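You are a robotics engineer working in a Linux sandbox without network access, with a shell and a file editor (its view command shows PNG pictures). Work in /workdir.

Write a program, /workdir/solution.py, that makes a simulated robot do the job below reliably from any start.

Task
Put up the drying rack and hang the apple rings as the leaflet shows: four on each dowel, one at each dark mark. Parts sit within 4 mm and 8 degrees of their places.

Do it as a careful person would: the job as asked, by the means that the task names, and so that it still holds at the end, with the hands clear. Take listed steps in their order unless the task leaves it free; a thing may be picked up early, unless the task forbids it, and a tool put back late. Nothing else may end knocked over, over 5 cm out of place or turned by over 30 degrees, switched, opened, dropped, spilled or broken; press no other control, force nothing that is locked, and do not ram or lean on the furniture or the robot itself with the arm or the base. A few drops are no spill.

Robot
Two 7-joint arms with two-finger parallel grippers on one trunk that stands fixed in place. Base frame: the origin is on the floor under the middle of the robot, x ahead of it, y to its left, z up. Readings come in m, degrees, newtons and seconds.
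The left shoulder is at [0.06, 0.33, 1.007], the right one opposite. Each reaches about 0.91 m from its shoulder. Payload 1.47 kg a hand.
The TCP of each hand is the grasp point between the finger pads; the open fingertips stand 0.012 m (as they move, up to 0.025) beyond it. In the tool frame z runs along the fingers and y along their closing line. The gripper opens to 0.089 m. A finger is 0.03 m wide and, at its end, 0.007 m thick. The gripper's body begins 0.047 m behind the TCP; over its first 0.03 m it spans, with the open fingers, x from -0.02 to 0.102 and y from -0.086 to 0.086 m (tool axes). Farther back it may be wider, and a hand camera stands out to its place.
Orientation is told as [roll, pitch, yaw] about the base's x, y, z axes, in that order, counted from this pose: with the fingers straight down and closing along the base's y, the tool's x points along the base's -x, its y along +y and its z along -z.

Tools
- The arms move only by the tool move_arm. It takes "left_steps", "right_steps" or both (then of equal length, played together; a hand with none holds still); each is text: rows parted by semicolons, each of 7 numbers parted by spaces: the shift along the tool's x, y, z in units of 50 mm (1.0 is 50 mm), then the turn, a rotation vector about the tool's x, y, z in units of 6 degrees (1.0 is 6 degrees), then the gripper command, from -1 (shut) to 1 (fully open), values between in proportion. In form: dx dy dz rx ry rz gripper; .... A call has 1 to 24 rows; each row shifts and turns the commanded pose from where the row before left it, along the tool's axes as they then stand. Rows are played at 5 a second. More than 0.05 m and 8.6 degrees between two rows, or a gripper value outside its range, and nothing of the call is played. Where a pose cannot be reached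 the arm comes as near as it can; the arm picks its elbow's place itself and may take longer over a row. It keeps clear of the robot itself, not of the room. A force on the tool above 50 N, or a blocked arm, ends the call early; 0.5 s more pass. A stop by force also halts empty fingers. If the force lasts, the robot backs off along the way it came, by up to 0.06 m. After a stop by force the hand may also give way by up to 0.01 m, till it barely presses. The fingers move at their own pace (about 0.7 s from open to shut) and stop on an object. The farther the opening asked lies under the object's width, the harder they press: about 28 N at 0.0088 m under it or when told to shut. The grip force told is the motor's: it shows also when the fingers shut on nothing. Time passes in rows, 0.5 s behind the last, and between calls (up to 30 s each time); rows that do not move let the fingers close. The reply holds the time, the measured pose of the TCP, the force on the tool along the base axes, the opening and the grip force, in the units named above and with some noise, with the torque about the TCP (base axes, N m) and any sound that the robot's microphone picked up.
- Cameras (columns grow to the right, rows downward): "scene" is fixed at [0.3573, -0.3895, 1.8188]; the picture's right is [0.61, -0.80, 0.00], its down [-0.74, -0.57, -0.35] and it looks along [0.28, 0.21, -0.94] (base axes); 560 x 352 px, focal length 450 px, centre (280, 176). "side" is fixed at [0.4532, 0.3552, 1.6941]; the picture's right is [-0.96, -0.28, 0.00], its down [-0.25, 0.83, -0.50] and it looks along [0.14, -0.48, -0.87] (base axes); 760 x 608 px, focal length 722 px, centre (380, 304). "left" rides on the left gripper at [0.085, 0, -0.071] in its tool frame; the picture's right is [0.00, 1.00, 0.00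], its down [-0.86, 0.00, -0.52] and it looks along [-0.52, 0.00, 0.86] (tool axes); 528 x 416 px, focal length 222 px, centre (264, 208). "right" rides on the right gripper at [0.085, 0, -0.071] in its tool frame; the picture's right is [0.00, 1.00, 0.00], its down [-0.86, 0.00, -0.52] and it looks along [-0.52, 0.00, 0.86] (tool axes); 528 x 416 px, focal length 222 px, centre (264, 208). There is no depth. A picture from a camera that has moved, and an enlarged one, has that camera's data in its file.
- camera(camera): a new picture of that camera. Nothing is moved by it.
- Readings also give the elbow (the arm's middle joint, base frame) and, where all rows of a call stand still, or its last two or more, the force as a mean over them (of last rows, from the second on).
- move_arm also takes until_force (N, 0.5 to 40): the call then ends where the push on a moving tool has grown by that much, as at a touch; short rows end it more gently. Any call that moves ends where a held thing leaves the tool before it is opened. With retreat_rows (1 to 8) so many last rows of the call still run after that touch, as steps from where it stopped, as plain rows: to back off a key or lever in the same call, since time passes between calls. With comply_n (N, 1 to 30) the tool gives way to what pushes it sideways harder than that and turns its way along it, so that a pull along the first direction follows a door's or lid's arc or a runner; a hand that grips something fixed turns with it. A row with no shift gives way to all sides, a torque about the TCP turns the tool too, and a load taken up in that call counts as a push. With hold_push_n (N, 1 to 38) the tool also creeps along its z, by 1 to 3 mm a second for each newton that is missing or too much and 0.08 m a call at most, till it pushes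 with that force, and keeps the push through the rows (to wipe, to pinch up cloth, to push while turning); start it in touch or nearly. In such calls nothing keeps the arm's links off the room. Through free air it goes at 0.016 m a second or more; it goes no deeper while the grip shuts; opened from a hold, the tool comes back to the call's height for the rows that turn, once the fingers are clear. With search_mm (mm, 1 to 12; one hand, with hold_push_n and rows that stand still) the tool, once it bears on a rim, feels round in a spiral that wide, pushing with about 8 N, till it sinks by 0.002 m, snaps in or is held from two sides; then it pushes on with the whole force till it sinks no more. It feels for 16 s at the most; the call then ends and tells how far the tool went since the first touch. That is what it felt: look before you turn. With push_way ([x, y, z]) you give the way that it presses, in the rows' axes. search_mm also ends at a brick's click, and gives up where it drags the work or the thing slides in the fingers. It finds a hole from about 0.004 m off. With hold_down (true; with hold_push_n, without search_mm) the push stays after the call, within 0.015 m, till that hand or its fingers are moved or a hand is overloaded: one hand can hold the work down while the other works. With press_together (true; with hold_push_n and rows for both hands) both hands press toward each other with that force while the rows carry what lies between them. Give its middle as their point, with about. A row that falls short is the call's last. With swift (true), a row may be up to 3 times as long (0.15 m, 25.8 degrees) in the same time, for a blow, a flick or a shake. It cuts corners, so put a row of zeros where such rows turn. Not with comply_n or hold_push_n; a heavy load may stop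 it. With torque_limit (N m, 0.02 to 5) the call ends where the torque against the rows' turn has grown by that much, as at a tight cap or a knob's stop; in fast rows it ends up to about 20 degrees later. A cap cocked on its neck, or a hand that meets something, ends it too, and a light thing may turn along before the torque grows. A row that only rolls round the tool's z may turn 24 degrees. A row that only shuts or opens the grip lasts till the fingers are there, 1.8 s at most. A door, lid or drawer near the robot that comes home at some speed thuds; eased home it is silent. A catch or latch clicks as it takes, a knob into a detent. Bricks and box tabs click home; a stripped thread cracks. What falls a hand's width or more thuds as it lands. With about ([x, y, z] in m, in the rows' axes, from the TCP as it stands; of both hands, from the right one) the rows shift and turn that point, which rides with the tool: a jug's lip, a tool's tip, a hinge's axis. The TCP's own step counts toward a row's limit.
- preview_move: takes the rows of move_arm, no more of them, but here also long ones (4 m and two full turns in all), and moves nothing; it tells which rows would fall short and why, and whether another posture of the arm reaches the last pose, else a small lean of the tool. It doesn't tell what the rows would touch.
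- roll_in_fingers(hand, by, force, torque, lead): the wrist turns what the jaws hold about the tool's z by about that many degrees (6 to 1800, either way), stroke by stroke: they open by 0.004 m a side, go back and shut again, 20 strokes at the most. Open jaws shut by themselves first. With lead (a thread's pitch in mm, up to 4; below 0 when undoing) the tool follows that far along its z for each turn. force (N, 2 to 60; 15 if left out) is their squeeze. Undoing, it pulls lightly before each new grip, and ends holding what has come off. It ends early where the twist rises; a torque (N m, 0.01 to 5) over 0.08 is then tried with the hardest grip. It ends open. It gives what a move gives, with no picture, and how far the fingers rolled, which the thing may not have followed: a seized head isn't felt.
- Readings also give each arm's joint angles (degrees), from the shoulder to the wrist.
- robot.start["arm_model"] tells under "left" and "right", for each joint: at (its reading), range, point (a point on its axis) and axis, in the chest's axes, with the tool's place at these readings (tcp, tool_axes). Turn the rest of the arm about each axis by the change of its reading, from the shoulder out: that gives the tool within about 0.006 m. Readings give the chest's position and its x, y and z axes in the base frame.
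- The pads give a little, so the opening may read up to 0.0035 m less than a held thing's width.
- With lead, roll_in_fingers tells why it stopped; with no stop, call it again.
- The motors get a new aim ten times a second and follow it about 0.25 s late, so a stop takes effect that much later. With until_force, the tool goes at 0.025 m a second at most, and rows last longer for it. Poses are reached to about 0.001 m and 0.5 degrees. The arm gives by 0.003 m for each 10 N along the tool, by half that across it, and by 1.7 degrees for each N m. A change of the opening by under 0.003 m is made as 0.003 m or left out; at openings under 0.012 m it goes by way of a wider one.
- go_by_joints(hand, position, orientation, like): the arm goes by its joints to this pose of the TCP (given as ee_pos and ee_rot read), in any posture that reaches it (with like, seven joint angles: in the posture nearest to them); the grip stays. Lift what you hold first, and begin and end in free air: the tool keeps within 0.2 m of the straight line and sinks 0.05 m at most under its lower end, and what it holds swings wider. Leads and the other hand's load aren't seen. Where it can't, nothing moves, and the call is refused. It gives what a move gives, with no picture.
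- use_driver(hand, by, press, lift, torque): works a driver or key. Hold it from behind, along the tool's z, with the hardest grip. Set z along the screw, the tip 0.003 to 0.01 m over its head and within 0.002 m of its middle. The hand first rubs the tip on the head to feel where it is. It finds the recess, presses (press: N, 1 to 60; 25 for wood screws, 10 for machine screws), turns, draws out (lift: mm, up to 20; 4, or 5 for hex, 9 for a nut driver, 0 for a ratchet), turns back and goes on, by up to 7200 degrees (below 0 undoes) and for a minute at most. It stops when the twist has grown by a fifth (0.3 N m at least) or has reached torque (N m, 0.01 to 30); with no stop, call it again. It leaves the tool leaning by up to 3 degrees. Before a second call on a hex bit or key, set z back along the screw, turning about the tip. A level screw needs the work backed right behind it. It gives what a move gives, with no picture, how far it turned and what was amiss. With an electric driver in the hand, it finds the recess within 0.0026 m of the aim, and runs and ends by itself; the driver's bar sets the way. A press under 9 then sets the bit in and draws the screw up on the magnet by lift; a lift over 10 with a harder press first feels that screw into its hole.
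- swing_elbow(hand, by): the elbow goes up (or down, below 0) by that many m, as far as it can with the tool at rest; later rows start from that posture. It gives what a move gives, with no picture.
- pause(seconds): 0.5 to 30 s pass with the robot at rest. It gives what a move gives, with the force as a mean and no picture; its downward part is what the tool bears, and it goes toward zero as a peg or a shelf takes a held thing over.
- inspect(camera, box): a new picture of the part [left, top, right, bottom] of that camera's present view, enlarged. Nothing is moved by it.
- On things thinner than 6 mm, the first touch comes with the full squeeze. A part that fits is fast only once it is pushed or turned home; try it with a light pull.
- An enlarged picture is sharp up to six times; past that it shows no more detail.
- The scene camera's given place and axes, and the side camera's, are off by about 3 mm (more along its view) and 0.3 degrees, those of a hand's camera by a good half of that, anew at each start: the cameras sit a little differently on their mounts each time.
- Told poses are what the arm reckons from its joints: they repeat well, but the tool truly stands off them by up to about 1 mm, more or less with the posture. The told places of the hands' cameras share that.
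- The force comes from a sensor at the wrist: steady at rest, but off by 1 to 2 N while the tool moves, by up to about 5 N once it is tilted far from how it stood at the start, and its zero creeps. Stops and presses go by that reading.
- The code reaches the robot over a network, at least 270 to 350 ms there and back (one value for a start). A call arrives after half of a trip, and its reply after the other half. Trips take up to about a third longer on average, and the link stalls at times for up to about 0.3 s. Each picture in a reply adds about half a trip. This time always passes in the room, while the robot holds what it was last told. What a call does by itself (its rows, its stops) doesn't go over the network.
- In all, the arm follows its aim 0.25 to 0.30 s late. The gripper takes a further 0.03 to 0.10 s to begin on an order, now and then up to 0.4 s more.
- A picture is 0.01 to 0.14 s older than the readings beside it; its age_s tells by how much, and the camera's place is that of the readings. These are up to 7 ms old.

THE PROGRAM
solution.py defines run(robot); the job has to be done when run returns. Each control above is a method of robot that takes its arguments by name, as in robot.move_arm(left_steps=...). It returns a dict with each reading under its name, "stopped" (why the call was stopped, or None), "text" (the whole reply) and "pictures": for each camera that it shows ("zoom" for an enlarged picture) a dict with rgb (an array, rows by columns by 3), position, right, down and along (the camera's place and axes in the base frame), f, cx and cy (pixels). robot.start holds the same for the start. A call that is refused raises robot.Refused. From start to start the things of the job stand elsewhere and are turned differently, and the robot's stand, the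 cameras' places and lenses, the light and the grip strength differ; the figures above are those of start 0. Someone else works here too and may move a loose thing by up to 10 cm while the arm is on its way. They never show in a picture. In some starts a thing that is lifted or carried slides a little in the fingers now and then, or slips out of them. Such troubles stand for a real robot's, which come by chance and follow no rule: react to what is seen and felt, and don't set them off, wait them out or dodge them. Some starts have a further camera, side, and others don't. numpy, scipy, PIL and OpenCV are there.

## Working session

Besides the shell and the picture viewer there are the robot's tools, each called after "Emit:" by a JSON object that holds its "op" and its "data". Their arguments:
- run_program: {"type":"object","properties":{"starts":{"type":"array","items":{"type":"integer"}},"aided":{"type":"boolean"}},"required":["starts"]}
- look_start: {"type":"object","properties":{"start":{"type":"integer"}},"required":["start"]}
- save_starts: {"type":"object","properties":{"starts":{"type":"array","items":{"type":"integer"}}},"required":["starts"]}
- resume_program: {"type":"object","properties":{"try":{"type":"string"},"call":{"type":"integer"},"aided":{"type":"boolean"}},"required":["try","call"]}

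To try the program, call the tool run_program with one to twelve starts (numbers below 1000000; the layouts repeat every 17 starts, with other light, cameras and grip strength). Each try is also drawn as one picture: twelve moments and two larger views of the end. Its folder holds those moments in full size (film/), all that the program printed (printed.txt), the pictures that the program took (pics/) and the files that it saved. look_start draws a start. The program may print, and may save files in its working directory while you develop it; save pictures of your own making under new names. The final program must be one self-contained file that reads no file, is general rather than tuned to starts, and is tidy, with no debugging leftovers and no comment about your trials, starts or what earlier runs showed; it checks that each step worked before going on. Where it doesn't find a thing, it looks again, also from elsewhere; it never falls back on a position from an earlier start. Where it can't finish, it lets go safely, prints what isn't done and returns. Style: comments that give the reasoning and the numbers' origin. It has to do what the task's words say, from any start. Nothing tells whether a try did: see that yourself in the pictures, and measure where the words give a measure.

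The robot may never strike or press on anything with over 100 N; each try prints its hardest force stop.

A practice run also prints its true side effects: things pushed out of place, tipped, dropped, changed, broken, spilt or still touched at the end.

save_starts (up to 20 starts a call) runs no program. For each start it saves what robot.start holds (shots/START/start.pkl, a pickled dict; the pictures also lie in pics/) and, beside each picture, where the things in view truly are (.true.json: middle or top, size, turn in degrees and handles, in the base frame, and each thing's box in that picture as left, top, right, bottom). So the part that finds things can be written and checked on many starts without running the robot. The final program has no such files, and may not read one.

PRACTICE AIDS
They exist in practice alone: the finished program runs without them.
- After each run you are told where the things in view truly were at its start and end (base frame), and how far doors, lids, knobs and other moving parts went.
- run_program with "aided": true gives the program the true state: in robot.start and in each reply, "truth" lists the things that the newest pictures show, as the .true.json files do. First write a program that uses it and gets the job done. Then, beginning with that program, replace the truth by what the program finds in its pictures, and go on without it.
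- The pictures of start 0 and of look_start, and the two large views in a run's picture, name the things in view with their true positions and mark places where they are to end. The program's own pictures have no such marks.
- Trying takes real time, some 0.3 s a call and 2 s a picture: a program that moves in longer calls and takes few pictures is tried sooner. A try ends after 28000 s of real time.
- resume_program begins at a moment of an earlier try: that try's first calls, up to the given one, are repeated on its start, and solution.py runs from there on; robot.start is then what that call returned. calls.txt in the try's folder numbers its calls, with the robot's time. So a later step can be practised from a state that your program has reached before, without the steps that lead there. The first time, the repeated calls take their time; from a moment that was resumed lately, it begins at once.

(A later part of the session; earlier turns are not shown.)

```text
truly, at the end (base frame, m): drying rack base middle [0.722, -0.052, 0.76], turned -88.0 degrees; forked post middle [0.551, 0.205, 0.793], turned -111.0 degrees; forked post middle [0.55, 0.164, 0.793], turned -82.0 degrees; forked post middle [0.542, -0.241, 0.793], turned -60.0 degrees; forked post middle [0.577, -0.337, 0.794], turned -108.0 degrees; wooden dowel middle [0.549, -0.038, 0.898], turned -89.0 degrees; apple ring middle [0.645, 0.326, 0.76], turned 79.0 degrees; apple ring middle [0.649, 0.201, 0.76], turned -103.0 degrees; apple ring middle [0.757, 0.294, 0.76], turned 20.0 degrees; apple ring middle [0.738, 0.156, 0.76], turned 86.0 degrees; wooden dowel middle [0.594, -0.036, 0.768], turned -89.0 degrees; apple ring middle [0.657, -0.249, 0.76], turned -87.0 degrees; apple ring middle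 [0.598, -0.437, 0.754], turned -22.0 degrees; apple ring middle [0.746, -0.244, 0.76], turned -87.0 degrees; apple ring middle [0.827, -0.406, 0.754], turned -21.0 degrees; dowel rest middle [0.571, -0.037, 0.759], turned -89.0 degrees
before post [3.0, -2.0, -104.0] -108.0 0 0.0281 0.1 [''] 9.0
grip post [4.0, -1.0, -42.0] -108.0 0 0.018 27.9 [] 12.1
lift post [3.0, -1.0, -42.0] -108.0 0 0.018 28.3 [] 14.0
carry post [3.0, -1.0, -43.0] -108.0 0 0.018 28.0 [] 16.3
carry post [4.0, -1.0, -43.0] -108.0 0 0.018 27.8 [] 18.5
carry post [3.0, -1.0, -44.0] -108.0 0 0.018 28.1 [] 20.6
carry post [3.0, -0.0, -42.0] -108.0 0 0.018 27.9 [] 22.6
before wooden [2.0, -43.0, -165.0] -89.0 11 0.022 0.0 [''] 30.7
grip wooden [1.0, -42.0, -14.0] -89.0 11 0.0075 28.2 [] 35.2
lift wooden [1.0, -43.0, -15.0] -89.0 11 0.0075 28.1 [] 37.0
carry wooden [1.0, -42.0, -14.0] -89.0 11 0.0075 28.5 [] 39.2
carry wooden [1.0, -43.0, -14.0] -89.0 11 0.0075 28.2 [] 41.3
carry wooden [1.0, -42.0, -14.0] -89.0 11 0.0075 27.7 [] 43.4
carry wooden [0.0, -42.0, -14.0] -89.0 11 0.0075 27.9 [] 46.3

start 5: the program ran to its end; ended at 48 s after 37 calls; force stops 0; side effects: ar dowel1 is still touched; picture: runs/010_start5/film.png
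truly, at the start (base frame, m): drying rack base middle [0.737, -0.09, 0.76], turned -88.0 degrees; forked post middle [0.538, 0.174, 0.793], turned -115.0 degrees; forked post middle [0.545, 0.098, 0.793], turned -102.0 degrees; forked post middle [0.547, -0.265, 0.793], turned -97.0 degrees; forked post middle [0.565, -0.365, 0.793], turned -69.0 degrees; wooden dowel middle [0.567, -0.09, 0.768], turned -86.0 degrees; apple ring middle [0.643, 0.235, 0.76], turned -158.0 degrees; apple ring middle [0.656, 0.118, 0.76], turned -46.0 degrees; apple ring middle [0.79, 0.284, 0.759], turned 18.0 degrees; apple ring middle [0.76, 0.193, 0.76], turned 6.0 degrees; wooden dowel middle [0.611, -0.086, 0.768], turned -86.0 degrees; apple ring middle [0.626, -0.301, 0.76], turned -89.0 degrees; apple ring middle [0.656, -0.462, 0.76], turned -108.0 degrees; apple ring middle [0.745, -0.307, 0.76], turned -79.0 degrees; apple ring middle [0.795, -0.43, 0.76], turned -29.0 degrees; dowel rest middle [0.588, -0.088, 0.759], turned -86.0 degrees
truly, at the end (base frame, m): drying rack base middle [0.737, -0.09, 0.76], turned -88.0 degrees; forked post middle [0.538, 0.174, 0.793], turned -115.0 degrees; forked post middle [0.545, 0.098, 0.793], turned -102.0 degrees; forked post middle [0.547, -0.265, 0.793], turned -97.0 degrees; forked post middle [0.565, -0.364, 0.794], turned -68.0 degrees; wooden dowel middle [0.567, -0.089, 0.898], turned -86.0 degrees; apple ring middle [0.643, 0.235, 0.76], turned -158.0 degrees; apple ring middle [0.656, 0.118, 0.76], turned -46.0 degrees; apple ring middle [0.79, 0.284, 0.759], turned 18.0 degrees; apple ring middle [0.76, 0.193, 0.76], turned 6.0 degrees; wooden dowel middle [0.611, -0.087, 0.768], turned -86.0 degrees; apple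 ring middle [0.626, -0.301, 0.76], turned -89.0 degrees; apple ring middle [0.656, -0.462, 0.76], turned -108.0 degrees; apple ring middle [0.745, -0.307, 0.76], turned -79.0 degrees; apple ring middle [0.795, -0.43, 0.76], turned -29.0 degrees; dowel rest middle [0.588, -0.088, 0.759], turned -86.0 degrees
before post [3.0, 2.0, -102.0] -69.0 0 0.0281 0.0 [''] 9.4
grip post [4.0, 2.0, -41.0] -69.0 0 0.018 27.7 [] 12.6
lift post [4.0, 2.0, -41.0] -69.0 0 0.018 27.9 [] 14.8
carry post [4.0, 3.0, -41.0] -69.0 0 0.018 27.4 [] 17.1
carry post [4.0, 2.0, -41.0] -69.0 0 0.018 27.9 [] 19.4
carry post [4.0, 2.0, -41.0] -69.0 0 0.018 27.8 [] 21.5
carry post [4.0, 1.0, -41.0] -69.0 0 0.018 28.0 [] 23.8
before wooden [4.0, -41.0, -163.0] -86.0 11 0.0216 0.0 [''] 31.9
grip wooden [2.0, -41.0, -13.0] -86.0 11 0.0076 27.8 [] 35.7
lift wooden [4.0, -42.0, -12.0] -86.0 11 0.0076 28.0 [] 37.5
   off (array([-5.8, -0.5, -2.1]), array([ 0. , -0.2, -0.2])) [31.0, 65.5, 6.2, 25.0, -5.8, 89.4, -52.7] ['left hand out of reach, approached as far as the arm can: row 5 (row 5: the arm is stretched; short by 0.005 m and 0.0 degrees)']
carry wooden [4.0, -41.0, -14.0] -86.0 11 0.0076 28.1 ['left hand out of reach, approached as far as the arm can: row 5 (row 5: the arm is stretched; short by 0.005 m and 0.0 degrees)'] 39.9
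carry wooden [3.0, -41.0, -13.0] -86.0 11 0.0076 27.6 [] 42.3
   off (array([-5. ,  0.8, -0.8]), array([0., 0., 0.])) [31.3, 65.7, 4.2, 24.5, -4.0, 89.7, -53.1] ['left hand out of reach, approached as far as the arm can: row 4 (row 4: the arm is stretched; short by 0.005 m and 0.0 degrees)']
carry wooden [3.0, -42.0, -12.0] -86.0 11 0.0076 27.2 ['left hand out of reach, approached as far as the arm can: row 4 (row 4: the arm is stretched; short by 0.005 m and 0.0 degrees)'] 44.5
carry wooden [3.0, -41.0, -14.0] -86.0 11 0.0076 28.1 [] 46.9

start 6: the program ran to its end; ended at 49 s after 37 calls; force stops 0; side effects: ar dowel1 is still touched; picture: runs/010_start6/film.png
truly, at the start (base frame, m): drying rack base middle [0.724, -0.144, 0.76], turned -86.0 degrees; forked post middle [0.525, 0.143, 0.793], turned -99.0 degrees; forked post middle [0.545, 0.069, 0.793], turned -92.0 degrees; forked post middle [0.526, -0.342, 0.793], turned -92.0 degrees; forked post middle [0.53, -0.422, 0.793], turned -96.0 degrees; wooden dowel middle [0.531, -0.133, 0.768], turned -90.0 degrees; apple ring middle [0.635, 0.185, 0.76], turned -24.0 degrees; apple ring middle [0.638, 0.092, 0.76], turned -61.0 degrees; apple ring middle [0.811, 0.194, 0.759], turned -144.0 degrees; apple ring middle [0.781, 0.087, 0.76], turned 137.0 degrees; wooden dowel middle [0.575, -0.133, 0.768], turned -90.0 degrees; apple ring middle [0.684, -0.425, 0.76], turned -169.0 degrees; apple ring middle [0.696, -0.526, 0.758], turned 32.0 degrees; apple ring middle [0.74, -0.349, 0.76], turned -72.0 degrees; apple ring middle [0.808, -0.437, 0.76], turned 75.0 degrees; dowel rest middle [0.552, -0.133, 0.759], turned -90.0 degrees
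truly, at the end (base frame, m): drying rack base middle [0.724, -0.144, 0.76], turned -86.0 degrees; forked post middle [0.525, 0.143, 0.793], turned -99.0 degrees; forked post middle [0.545, 0.069, 0.793], turned -92.0 degrees; forked post middle [0.526, -0.342, 0.793], turned -92.0 degrees; forked post middle [0.53, -0.422, 0.794], turned -96.0 degrees; wooden dowel middle [0.533, -0.134, 0.899], turned -90.0 degrees; apple ring middle [0.635, 0.185, 0.76], turned -24.0 degrees; apple ring middle [0.638, 0.092, 0.76], turned -61.0 degrees; apple ring middle [0.811, 0.194, 0.759], turned -144.0 degrees; apple ring middle [0.781, 0.087, 0.76], turned 137.0 degrees; wooden dowel middle [0.575, -0.133, 0.768], turned -90.0 degrees; apple ring middle [0.684, -0.425, 0.76], turned -169.0 degrees; apple ring middle [0.696, -0.526, 0.758], turned 32.0 degrees; apple ring middle [0.74, -0.349, 0.76], turned -72.0 degrees; apple ring middle [0.808, -0.437, 0.76], turned 75.0 degrees; dowel rest middle [0.552, -0.133, 0.759], turned -90.0 degrees
before post [4.0, 1.0, -103.0] -96.0 0 0.0281 0.1 [''] 9.4
grip post [4.0, -1.0, -43.0] -96.0 1 0.0181 27.7 [] 12.9
lift post [3.0, -1.0, -43.0] -96.0 1 0.0181 27.6 [] 15.3
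carry post [4.0, 0.0, -43.0] -96.0 1 0.0181 28.0 [] 17.6
carry post [4.0, -0.0, -43.0] -96.0 1 0.0181 28.2 [] 19.8
carry post [4.0, -1.0, -44.0] -96.0 1 0.0181 28.7 [] 21.9
carry post [4.0, 0.0, -42.0] -96.0 0 0.0181 27.5 [] 24.2
before wooden [1.0, -42.0, -162.0] -90.0 11 0.0216 0.1 [''] 33.4
grip wooden [-0.0, -43.0, -13.0] -90.0 11 0.0076 27.8 [] 37.2
lift wooden [0.0, -43.0, -12.0] -90.0 11 0.0076 27.4 [] 39.0
carry wooden [0.0, -42.0, -11.0] -90.0 11 0.0076 27.8 [] 41.6
carry wooden [-0.0, -43.0, -12.0] -90.0 11 0.0076 27.4 [] 44.0
   off (array([-2.7,  0.3, -1.1]), array([-0.1, -0.2, -0.1])) [35.9, 63.1, 2.3, 29.3, -2.1, 87.5, -53.1] []
carry wooden [1.0, -42.0, -12.0] -90.0 11 0.0076 27.5 [] 46.3
carry wooden [-0.0, -43.0, -13.0] -90.0 11 0.0076 27.6 [] 48.6

start 7: the program ran to its end; ended at 57 s after 37 calls; force stops 0; side effects: ar dowel1 is still touched; picture: runs/010_start7/film.png
truly, at the start (base frame, m): drying rack base middle [0.723, -0.147, 0.76], turned -88.0 degrees; forked post middle [0.521, 0.075, 0.793], turned -85.0 degrees; forked post middle [0.562, 0.027, 0.793], turned -72.0 degrees; forked post middle [0.545, -0.313, 0.793], turned -107.0 degrees; forked post middle [0.536, -0.436, 0.793], turned -103.0 degrees; wooden dowel middle [0.556, -0.156, 0.768], turned -96.0 degrees; apple ring middle [0.637, 0.154, 0.76], turned 12.0 degrees; apple ring middle [0.648, 0.063, 0.76], turned 4.0 degrees; apple ring middle [0.716, 0.185, 0.76], turned -10.0 degrees; apple ring middle [0.775, 0.073, 0.76], turned 82.0 degrees; wooden dowel middle [0.6, -0.161, 0.768], turned -96.0 degrees; apple ring middle [0.643, -0.37, 0.76], turned 106.0 degrees; apple ring middle [0.624, -0.496, 0.76], turned 135.0 degrees; apple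 ring middle [0.76, -0.39, 0.76], turned -22.0 degrees; apple ring middle [0.78, -0.528, 0.759], turned 135.0 degrees; dowel rest middle [0.577, -0.158, 0.759], turned -96.0 degrees
truly, at the end (base frame, m): drying rack base middle [0.723, -0.147, 0.76], turned -88.0 degrees; forked post middle [0.521, 0.075, 0.793], turned -85.0 degrees; forked post middle [0.562, 0.027, 0.793], turned -72.0 degrees; forked post middle [0.545, -0.313, 0.793], turned -107.0 degrees; forked post middle [0.538, -0.436, 0.794], turned -103.0 degrees; wooden dowel middle [0.556, -0.155, 0.896], turned -96.0 degrees; apple ring middle [0.637, 0.154, 0.76], turned 12.0 degrees; apple ring middle [0.648, 0.063, 0.76], turned 4.0 degrees; apple ring middle [0.716, 0.185, 0.76], turned -10.0 degrees; apple ring middle [0.775, 0.073, 0.76], turned 82.0 degrees; wooden dowel middle [0.6, -0.161, 0.768], turned -96.0 degrees; apple ring middle [0.643, -0.37, 0.76], turned 106.0 degrees; apple ring middle [0.624, -0.496, 0.76], turned 135.0 degrees; apple ring middle [0.76, -0.39, 0.76], turned -22.0 degrees; apple ring middle [0.78, -0.528, 0.759], turned 135.0 degrees; dowel rest middle [0.577, -0.158, 0.759], turned -96.0 degrees
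before post [5.0, -1.0, -103.0] -103.0 0 0.0279 0.1 [''] 9.9
grip post [5.0, -1.0, -42.0] -103.0 0 0.0181 28.2 [] 13.6
   off (array([-1. , -3.8,  0. ]), array([-0.1,  0.1, -0.4])) [-15.2, -4.1, 1.5, 151.8, -4.2, -2.6, 3.9] []
lift post [5.0, 3.0, -43.0] -103.0 0 0.0181 28.1 [] 16.7
   off (array([-0.4,  3.3,  0.5]), array([0.1, 0.1, 0.3])) [-13.3, 8.9, 3.1, 125.1, -10.4, 11.4, 12.2] []
carry post [5.0, -1.0, -43.0] -103.0 0 0.0181 28.1 [] 20.1
carry post [5.0, -1.0, -42.0] -103.0 0 0.0181 28.0 [] 22.5
carry post [5.0, 0.0, -42.0] -103.0 0 0.0181 27.9 [] 25.0
carry post [5.0, -0.0, -43.0] -103.0 0 0.0181 28.3 [] 28.0
   off (array([ 3.8, -1.3, -0.3]), array([1.8, 1.4, 0.8])) [-8.6, 9.1, -15.7, 144.8, -58.4, -11.4, 49.9] []
   off (array([-7.5,  5.8,  1.7]), array([-1.7, -1.7, -0.7])) [-35.2, -16.5, 18.3, 144.3, 23.3, 17.6, -23.1] []
before wooden [-4.0, -41.0, -165.0] -96.0 11 0.022 0.0 [''] 39.6
grip wooden [-5.0, -41.0, -15.0] -96.0 11 0.0076 27.9 [] 43.8
lift wooden [-3.0, -41.0, -14.0] -96.0 11 0.0076 27.9 [] 45.7
   off (array([-40.9,   0.2, -26.3]), array([-0.2, -0.3, -0.1])) [36.8, 67.9, 7.4, 24.7, -6.8, 87.2, -56.2] ['left hand out of reach, approached as far as the arm can: row 4 (row 4: the arm is stretched; short by 0.025 m and 0.0 degrees)']
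carry wooden [-5.0, -41.0, -15.0] -96.0 11 0.0076 28.2 ['left hand out of reach, approached as far as the arm can: row 4 (row 4: the arm is stretched; short by 0.025 m and 0.0 degrees)'] 48.2
carry wooden [-4.0, -40.0, -15.0] -96.0 11 0.0076 27.3 [] 51.1
   off (array([-47.5,   0.7,  -0.3]), array([-0. , -0.1,  0. ])) [37.0, 66.3, 8.4, 23.4, -7.7, 90.1, -55.8] ['left hand out of reach, approached as far as the arm can: row 3 (row 3: the arm is stretched; short by 0.023 m and 0.0 degrees)']
carry wooden [-4.0, -40.0, -15.0] -96.0 11 0.0076 27.7 ['left hand out of reach, approached as far as the arm can: row 3 (row 3: the arm is stretched; short by 0.023 m and 0.0 degrees)'] 54.3
carry wooden [-4.0, -41.0, -15.0] -96.0 11 0.0076 27.9 [] 56.5

start 8: the program ran to its end; ended at 51 s after 37 calls; force stops 0; side effects: ar dowel1 is still touched; picture: runs/010_start8/film.png
truly, at the start (base frame, m): drying rack base middle [0.717, -0.043, 0.76], turned -86.0 degrees; forked post middle [0.523, 0.173, 0.793], turned -82.0 degrees; forked post middle [0.576, 0.131, 0.793], turned -69.0 degrees; forked post middle [0.555, -0.203, 0.793], turned -75.0 degrees; forked post middle [0.586, -0.376, 0.793], turned -113.0 degrees; wooden dowel middle [0.543, -0.036, 0.768], turned -101.0 degrees; apple ring middle [0.63, 0.235, 0.76], turned -179.0 degrees; apple ring middle [0.64, 0.158, 0.76], turned -100.0 degrees; apple ring middle [0.764, 0.251, 0.76], turned -87.0 degrees; apple ring middle [0.769, 0.162, 0.76], turned -87.0 degrees; wooden dowel middle [0.586, -0.044, 0.768], turned -101.0 degrees; apple ring middle [0.622, -0.265, 0.759], turned 94.0 degrees; apple ring middle [0.639, -0.461, 0.754], turned 70.0 degrees; apple ring middle [0.788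, -0.237, 0.76], turned 29.0 degrees; apple ring middle [0.74, -0.46, 0.754], turned 165.0 degrees; dowel rest middle [0.564, -0.04, 0.759], turned -101.0 degrees
truly, at the end (base frame, m): drying rack base middle [0.717, -0.043, 0.76], turned -86.0 degrees; forked post middle [0.523, 0.173, 0.793], turned -82.0 degrees; forked post middle [0.576, 0.131, 0.793], turned -69.0 degrees; forked post middle [0.555, -0.203, 0.793], turned -75.0 degrees; forked post middle [0.586, -0.376, 0.794], turned -113.0 degrees; wooden dowel middle [0.543, -0.036, 0.898], turned -101.0 degrees; apple ring middle [0.63, 0.235, 0.76], turned -179.0 degrees; apple ring middle [0.64, 0.158, 0.76], turned -100.0 degrees; apple ring middle [0.764, 0.251, 0.76], turned -87.0 degrees; apple ring middle [0.769, 0.162, 0.76], turned -87.0 degrees; wooden dowel middle [0.587, -0.045, 0.768], turned -101.0 degrees; apple ring middle [0.622, -0.265, 0.759], turned 94.0 degrees; apple ring middle [0.639, -0.461, 0.754], turned 70.0 degrees; apple ring middle [0.788, -0.237, 0.76], turned 29.0 degrees; apple ring middle [0.74, -0.46, 0.754], turned 165.0 degrees; dowel rest middle [0.565, -0.04, 0.759], turned -101.0 degrees
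before post [4.0, -2.0, -102.0] -113.0 0 0.028 0.0 [''] 11.9
grip post [4.0, -2.0, -41.0] -113.0 1 0.018 27.6 [] 15.1
lift post [5.0, -2.0, -42.0] -113.0 1 0.018 28.3 [] 17.4
carry post [4.0, -3.0, -42.0] -113.0 1 0.018 27.4 [] 19.7
carry post [4.0, -2.0, -42.0] -113.0 1 0.018 27.9 [] 22.6
carry post [4.0, -3.0, -42.0] -113.0 1 0.018 27.6 [] 24.7
carry post [5.0, -1.0, -42.0] -113.0 1 0.018 28.4 [] 26.8
before wooden [-9.0, -41.0, -163.0] -101.0 11 0.0216 0.0 [''] 35.7
grip wooden [-8.0, -41.0, -12.0] -101.0 11 0.0076 27.9 [] 39.5
lift wooden [-8.0, -41.0, -13.0] -101.0 11 0.0076 28.1 [] 41.3
carry wooden [-8.0, -42.0, -13.0] -101.0 11 0.0076 28.5 [] 43.8
carry wooden [-8.0, -42.0, -13.0] -101.0 11 0.0076 27.4 [] 46.1
carry wooden [-8.0, -41.0, -13.0] -101.0 11 0.0076 27.8 [] 48.2
carry wooden [-8.0, -42.0, -13.0] -101.0 11 0.0076 27.7 [] 50.5

start 9: the program ran to its end; ended at 50 s after 37 calls; force stops 0; side effects: ar dowel1 is still touched; picture: runs/010_start9/film.png
truly, at the start (base frame, m): drying rack base middle [0.717, -0.038, 0.76], turned -88.0 degrees; forked post middle [0.586, 0.186, 0.793], turned -68.0 degrees; forked post middle [0.536, 0.081, 0.793], turned -77.0 degrees; forked post middle [0.553, -0.27, 0.793], turned -76.0 degrees; forked post middle [0.553, -0.345, 0.793], turned -82.0 degrees; wooden dowel middle [0.551, -0.095, 0.768], turned -79.0 degrees; apple ring middle [0.581, 0.335, 0.754], turned -66.0 degrees; apple ring middle [0.664, 0.181, 0.76], turned -88.0 degrees; apple ring middle [0.733, 0.317, 0.76], turned -103.0 degrees; apple ring middle [0.753, 0.185, 0.76], turned -88.0 degrees; wooden dowel middle [0.594, -0.087, 0.768], turned -79.0 degrees; apple ring middle [0.646, -0.295, 0.76],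 turned -83.0 degrees; apple ring middle [0.624, -0.422, 0.76], turned 154.0 degrees; apple ring middle [0.734, -0.284, 0.76], turned -83.0 degrees; apple ring middle [0.893, -0.354, 0.754], turned 161.0 degrees; dowel rest middle [0.572, -0.091, 0.759], turned -79.0 degrees
truly, at the end (base frame, m): drying rack base middle [0.717, -0.038, 0.76], turned -88.0 degrees; forked post middle [0.586, 0.186, 0.793], turned -68.0 degrees; forked post middle [0.536, 0.081, 0.793], turned -77.0 degrees; forked post middle [0.553, -0.27, 0.793], turned -76.0 degrees; forked post middle [0.554, -0.344, 0.794], turned -82.0 degrees; wooden dowel middle [0.549, -0.095, 0.897], turned -79.0 degrees; apple ring middle [0.581, 0.335, 0.754], turned -66.0 degrees; apple ring middle [0.664, 0.181, 0.76], turned -88.0 degrees; apple ring middle [0.733, 0.317, 0.76], turned -103.0 degrees; apple ring middle [0.753, 0.185, 0.76], turned -88.0 degrees; wooden dowel middle [0.594, -0.087, 0.768], turned -79.0 degrees; apple ring middle [0.646, -0.295, 0.76], turned -83.0 degrees; apple ring middle [0.624, -0.422, 0.76], turned 154.0 degrees; apple ring middle [0.734, -0.284, 0.76], turned -83.0 degrees; apple ring middle [0.893, -0.354, 0.754], turned 161.0 degrees; dowel rest middle [0.572, -0.091, 0.759], turned -79.0 degrees
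before post [4.0, 0.0, -103.0] -82.0 0 0.0277 0.0 [''] 10.0
grip post [4.0, 0.0, -42.0] -82.0 1 0.018 27.9 [] 13.5
lift post [4.0, 0.0, -42.0] -82.0 1 0.018 27.9 [] 15.7
carry post [4.0, 0.0, -41.0] -82.0 1 0.018 27.8 [] 18.1
carry post [5.0, 1.0, -42.0] -82.0 1 0.018 27.7 [] 20.6
carry post [4.0, 1.0, -42.0] -82.0 0 0.018 27.5 [] 22.9
carry post [5.0, 1.0, -41.0] -82.0 0 0.018 27.6 [] 25.3
before wooden [8.0, -40.0, -163.0] -79.0 11 0.0216 0.0 [''] 33.9
grip wooden [7.0, -40.0, -13.0] -79.0 11 0.0076 27.7 [] 37.9
lift wooden [8.0, -42.0, -14.0] -79.0 11 0.0076 27.1 [] 39.8
carry wooden [8.0, -40.0, -12.0] -79.0 11 0.0076 27.5 [] 42.2
carry wooden [7.0, -40.0, -14.0] -79.0 11 0.0076 27.9 [] 44.7
carry wooden [7.0, -41.0, -13.0] -79.0 11 0.0076 27.6 [] 47.0
carry wooden [8.0, -40.0, -13.0] -79.0 11 0.0076 28.6 [] 49.3

start 10: the program ran to its end; ended at 50 s after 37 calls; force stops 0; side effects: ar dowel1 is still touched; picture: runs/010_start10/film.png
truly, at the start (base frame, m): drying rack base middle [0.723, -0.157, 0.76], turned -96.0 degrees; forked post middle [0.534, 0.102, 0.793], turned -56.0 degrees; forked post middle [0.542, 0.028, 0.793], turned -82.0 degrees; forked post middle [0.526, -0.375, 0.793], turned -75.0 degrees; forked post middle [0.572, -0.34, 0.793], turned -106.0 degrees; wooden dowel middle [0.534, -0.146, 0.768], turned -86.0 degrees; apple ring middle [0.661, 0.201, 0.759], turned 105.0 degrees; apple ring middle [0.635, 0.099, 0.76], turned -42.0 degrees; apple ring middle [0.803, 0.207, 0.758], turned 51.0 degrees; apple ring middle [0.784, 0.068, 0.76], turned 174.0 degrees; wooden dowel middle [0.578, -0.142, 0.768], turned -86.0 degrees; apple ring middle [0.638, -0.41, 0.76], turned -19.0 degrees; apple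 ring middle [0.617, -0.537, 0.76], turned 99.0 degrees; apple ring middle [0.739, -0.405, 0.76], turned -93.0 degrees; apple ring middle [0.767, -0.492, 0.76], turned 2.0 degrees; dowel rest middle [0.556, -0.144, 0.759], turned -86.0 degrees
truly, at the end (base frame, m): drying rack base middle [0.723, -0.157, 0.76], turned -96.0 degrees; forked post middle [0.534, 0.102, 0.793], turned -56.0 degrees; forked post middle [0.542, 0.028, 0.793], turned -82.0 degrees; forked post middle [0.526, -0.375, 0.794], turned -75.0 degrees; forked post middle [0.572, -0.34, 0.793], turned -106.0 degrees; wooden dowel middle [0.534, -0.146, 0.898], turned -86.0 degrees; apple ring middle [0.661, 0.201, 0.759], turned 105.0 degrees; apple ring middle [0.635, 0.099, 0.76], turned -42.0 degrees; apple ring middle [0.803, 0.207, 0.758], turned 51.0 degrees; apple ring middle [0.784, 0.068, 0.76], turned 174.0 degrees; wooden dowel middle [0.577, -0.143, 0.768], turned -87.0 degrees; apple ring middle [0.638, -0.41, 0.76], turned -19.0 degrees; apple ring middle [0.617, -0.537, 0.76], turned 99.0 degrees; apple ring middle [0.739, -0.405, 0.76], turned -93.0 degrees; apple ring middle [0.767, -0.492, 0.76], turned 2.0 degrees; dowel rest middle [0.555, -0.144, 0.759], turned -86.0 degrees
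before post [4.0, 2.0, -102.0] -75.0 0 0.0281 0.0 [''] 10.2
grip post [4.0, 1.0, -42.0] -75.0 1 0.018 27.9 [] 13.5
lift post [4.0, 1.0, -42.0] -75.0 1 0.018 28.1 [] 15.5
carry post [4.0, 2.0, -43.0] -75.0 0 0.018 28.3 [] 17.8
carry post [4.0, 1.0, -43.0] -75.0 0 0.018 28.2 [] 19.9
carry post [3.0, 0.0, -42.0] -75.0 0 0.018 28.1 [] 22.9
carry post [3.0, -0.0, -43.0] -75.0 0 0.018 27.8 [] 25.1
before wooden [3.0, -42.0, -163.0] -86.0 11 0.022 0.3 [''] 34.3
grip wooden [2.0, -42.0, -12.0] -86.0 11 0.0075 27.8 [] 38.1
lift wooden [3.0, -43.0, -12.0] -86.0 11 0.0075 27.8 [] 40.1
   off (array([-11. ,   0.5,  -7.6]), array([ 0.2,  0. , -0. ])) [36.5, 66.1, 5.9, 24.9, -5.6, 89.3, -47.1] ['left hand out of reach, approached as far as the arm can: row 5 (row 5: the arm is stretched; short by 0.013 m and 0.0 degrees)']
carry wooden [3.0, -42.0, -12.0] -86.0 11 0.0075 27.3 ['left hand out of reach, approached as far as the arm can: row 5 (row 5: the arm is stretched; short by 0.013 m and 0.0 degrees)'] 42.5
carry wooden [3.0, -42.0, -13.0] -86.0 11 0.0075 27.9 [] 44.8
   off (array([-13.3,   0.2,  -0.2]), array([-0.1, -0. ,  0. ])) [36.9, 65.9, 4.6, 23.9, -4.3, 90.3, -47.2] ['left hand out of reach, approached as far as the arm can: row 4 (row 4: the arm is stretched; short by 0.013 m and 0.0 degrees)']
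carry wooden [3.0, -42.0, -13.0] -86.0 11 0.0075 27.8 ['left hand out of reach, approached as far as the arm can: row 4 (row 4: the arm is stretched; short by 0.013 m and 0.0 degrees)'] 47.1
carry wooden [2.0, -43.0, -13.0] -86.0 11 0.0075 28.0 [] 49.3

start 11: the program ran to its end; ended at 42 s after 31 calls; force stops 0; side effects: ar dowel1 is still touched; picture: runs/010_start11/film.png
truly, at the start (base frame, m): drying rack base middle [0.737, -0.052, 0.76], turned -86.0 degrees; forked post middle [0.562, 0.198, 0.793], turned -51.0 degrees; forked post middle [0.56, 0.14, 0.793], turned -93.0 degrees; forked post middle [0.595, -0.19, 0.793], turned -91.0 degrees; forked post middle [0.533, -0.343, 0.793], turned -121.0 degrees; wooden dowel middle [0.55, -0.019, 0.768], turned -99.0 degrees; apple ring middle [0.66, 0.258, 0.76], turned -94.0 degrees; apple ring middle [0.654, 0.169, 0.76], turned -94.0 degrees; apple ring middle [0.883, 0.264, 0.754], turned -82.0 degrees; apple ring middle [0.747, 0.147, 0.76], turned 151.0 degrees; wooden dowel middle [0.594, -0.026, 0.768], turned -99.0 degrees; apple ring middle [0.639, -0.261, 0.76], turned -147.0 degrees; apple ring middle [0.634, -0.431, 0.754], turned -60.0 degrees; apple ring middle [0.754, -0.24, 0.76], turned 68.0 degrees; apple ring middle [0.777, -0.375, 0.76], turned 83.0 degrees; small blue board middle [0.717, -0.3, 0.753], turned -90.0 degrees
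truly, at the end (base frame, m): drying rack base middle [0.737, -0.052, 0.76], turned -86.0 degrees; forked post middle [0.562, 0.198, 0.793], turned -51.0 degrees; forked post middle [0.56, 0.14, 0.793], turned -93.0 degrees; forked post middle [0.595, -0.19, 0.793], turned -91.0 degrees; forked post middle [0.533, -0.343, 0.793], turned -121.0 degrees; wooden dowel middle [0.55, -0.02, 0.898], turned -99.0 degrees; apple ring middle [0.66, 0.258, 0.76], turned -94.0 degrees; apple ring middle [0.654, 0.169, 0.76], turned -94.0 degrees; apple ring middle [0.883, 0.264, 0.754], turned -82.0 degrees; apple ring middle [0.747, 0.147, 0.76], turned 151.0 degrees; wooden dowel middle [0.594, -0.026, 0.768], turned -99.0 degrees; apple ring middle [0.639, -0.261, 0.76], turned -147.0 degrees; apple ring middle [0.634, -0.431, 0.754], turned -60.0 degrees; apple ring middle [0.754, -0.24, 0.76], turned 68.0 degrees; apple ring middle [0.777, -0.375, 0.76], turned 83.0 degrees; dowel rest middle [0.572, -0.023, 0.759], turned -99.0 degrees
array([-0.1, -0.1,  0.1])) [114.5, -52.1, -79.9, 108.4, -60.8, 92.0, -173.0] []
lift post [-20.0, -38.0, -179.0] -121.0 0 0.0 22.7 ['the right forearm leant on something, up to 27 N', 'stops so far: 4', 'stopped in row 3 (right hand): the arm was blocked (forearm on something outside); the commanded pose is now the measured one'] 17.4
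   off (array([-24.5,   7.9,   5.4]), array([ 0.2,  0. , -0. ])) [129.5, -78.8, -71.5, 93.0, -87.6, 112.9, -175.6] ['right hand out of reach, approached as far as the arm can: row 4 (row 4: joint 7 at its end (1 is at the shoulder); short by 0.026 m and 0.0 degrees)']
carry post [-92.0, -10.0, -158.0] -121.0 0 0.0 22.3 ['right hand out of reach, approached as far as the arm can: row 4 (row 4: joint 7 at its end (1 is at the shoulder); short by 0.026 m and 0.0 degrees)', 'stops so far: 4'] 19.5
STOP stopped in row 3 (right hand): the arm was blocked (forearm on something outside); the commanded pose is now the measured one
   off (array([80. ,  7.5, 96.6]), array([-0.2,  0.1, -0.2])) [126.4, -80.2, -72.1, 98.3, -87.3, 111.9, -173.3] []
STOP stopped in row 2 (right hand): the arm was blocked (forearm on something outside); the commanded pose is now the measured one
   off (array([ 69.9,  62.1, -50.7]), array([-0.4,  0.2,  1.4])) [125.5, -80.0, -71.7, 100.7, -86.5, 112.2, -173.3] []
before wooden [-6.0, -40.0, -163.0] -99.0 11 0.0216 0.1 [''] 25.6
grip wooden [-6.0, -41.0, -13.0] -99.0 11 0.0076 28.3 ['the right forearm leant on something, up to 11 N', 'hardest press of base, trunk or arm so far: 35 N', 'stops so far: 6'] 29.9
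lift wooden [-5.0, -41.0, -13.0] -99.0 11 0.0076 27.8 ['the right forearm leant on something, up to 13 N', 'hardest press of base, trunk or arm so far: 35 N', 'stops so far: 6'] 31.6
carry wooden [-6.0, -40.0, -13.0] -99.0 11 0.0076 28.1 ['the right forearm leant on something, up to 11 N', 'hardest press of base, trunk or arm so far: 35 N', 'stops so far: 6'] 34.0
carry wooden [-6.0, -40.0, -13.0] -99.0 11 0.0076 27.8 ['the right forearm leant on something, up to 17 N', 'hardest press of base, trunk or arm so far: 35 N', 'stops so far: 6'] 36.9
carry wooden [-6.0, -40.0, -13.0] -99.0 11 0.0076 28.3 ['the right forearm leant on something, up to 12 N', 'hardest press of base, trunk or arm so far: 35 N', 'stops so far: 6'] 39.2
carry wooden [-6.0, -41.0, -13.0] -99.0 11 0.0076 28.0 ['the right forearm leant on something, up to 18 N', 'hardest press of base, trunk or arm so far: 35 N', 'stops so far: 6'] 41.3

start 12: the program ran to its end; ended at 52 s after 37 calls; force stops 0; side effects: ar dowel1 is still touched; picture: runs/010_start12/film.png
truly, at the start (base frame, m): drying rack base middle [0.725, -0.156, 0.76], turned -100.0 degrees; forked post middle [0.568, 0.111, 0.793], turned -82.0 degrees; forked post middle [0.54, 0.058, 0.793], turned -95.0 degrees; forked post middle [0.571, -0.296, 0.793], turned -80.0 degrees; forked post middle [0.559, -0.367, 0.793], turned -109.0 degrees; wooden dowel middle [0.55, -0.138, 0.768], turned -92.0 degrees; apple ring middle [0.646, 0.215, 0.76], turned 101.0 degrees; apple ring middle [0.64, 0.127, 0.76], turned 69.0 degrees; apple ring middle [0.809, 0.177, 0.76], turned 43.0 degrees; apple ring middle [0.733, 0.073, 0.76], turned -109.0 degrees; wooden dowel middle [0.594, -0.139, 0.768], turned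 -92.0 degrees; apple ring middle [0.649, -0.426, 0.76], turned -143.0 degrees; apple ring middle [0.612, -0.516, 0.759], turned 155.0 degrees; apple ring middle [0.905, -0.399, 0.754], turned 115.0 degrees; apple ring middle [0.735, -0.547, 0.758], turned 88.0 degrees; dowel rest middle [0.572, -0.139, 0.759], turned -92.0 degrees
truly, at the end (base frame, m): drying rack base middle [0.725, -0.156, 0.76], turned -100.0 degrees; forked post middle [0.568, 0.111, 0.793], turned -82.0 degrees; forked post middle [0.54, 0.058, 0.793], turned -95.0 degrees; forked post middle [0.571, -0.296, 0.793], turned -80.0 degrees; forked post middle [0.559, -0.367, 0.794], turned -109.0 degrees; wooden dowel middle [0.55, -0.139, 0.899], turned -92.0 degrees; apple ring middle [0.646, 0.215, 0.76], turned 101.0 degrees; apple ring middle [0.64, 0.127, 0.76], turned 69.0 degrees; apple ring middle [0.809, 0.177, 0.76], turned 43.0 degrees; apple ring middle [0.733, 0.073, 0.76], turned -109.0 degrees; wooden dowel middle [0.595, -0.14, 0.768], turned -92.0 degrees; apple ring middle [0.649, -0.426, 0.76], turned -143.0 degrees; apple ring middle [0.612, -0.516, 0.759], turned 155.0 degrees; apple ring middle [0.905, -0.399, 0.754], turned 115.0 degrees; apple ring middle [0.735, -0.547, 0.758], turned 88.0 degrees; dowel rest middle [0.573, -0.139, 0.759], turned -92.0 degrees
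before post [4.0, -2.0, -103.0] -109.0 0 0.0281 0.1 [''] 11.8
grip post [4.0, -2.0, -42.0] -109.0 0 0.0182 27.6 [] 15.2
lift post [4.0, -2.0, -43.0] -109.0 0 0.0182 27.3 [] 17.1
carry post [4.0, -1.0, -42.0] -109.0 0 0.0182 28.4 [] 19.4
carry post [4.0, -2.0, -42.0] -109.0 0 0.0182 28.0 [] 21.7
carry post [3.0, -2.0, -42.0] -109.0 0 0.0182 27.9 [] 24.0
carry post [4.0, -2.0, -42.0] -109.0 0 0.0182 27.8 [] 26.9
before wooden [-2.0, -42.0, -163.0] -92.0 11 0.0215 0.1 [''] 36.7
grip wooden [-1.0, -42.0, -13.0] -92.0 11 0.0076 28.1 [] 40.5
lift wooden [-1.0, -43.0, -13.0] -92.0 11 0.0076 28.3 [] 42.3
   off (array([-21.8,   1. , -14.8]), array([-0. , -0.2,  0.2])) [32.7, 69.0, 21.8, 21.9, -20.5, 90.5, -51.1] ['left hand out of reach, approached as far as the arm can: row 4 (row 4: the arm is stretched; short by 0.003 m and 0.0 degrees)']
carry wooden [-2.0, -43.0, -14.0] -92.0 11 0.0076 27.7 ['left hand out of reach, approached as far as the arm can: row 4 (row 4: the arm is stretched; short by 0.003 m and 0.0 degrees)'] 44.5
carry wooden [-2.0, -44.0, -13.0] -92.0 11 0.0076 27.7 [] 46.6
   off (array([-26. ,   0.5,  -1.6]), array([-0.1,  0.1, -0. ])) [33.1, 67.6, 20.4, 22.0, -18.8, 91.5, -51.3] ['left hand out of reach, approached as far as the arm can: row 4 (row 4: the arm is stretched; short by 0.026 m and 0.0 degrees)']
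carry wooden [-1.0, -44.0, -12.0] -92.0 11 0.0076 27.7 ['left hand out of reach, approached as far as the arm can: row 4 (row 4: the arm is stretched; short by 0.026 m and 0.0 degrees)'] 48.8
carry wooden [-1.0, -43.0, -13.0] -92.0 11 0.0076 28.5 [] 51.0
```

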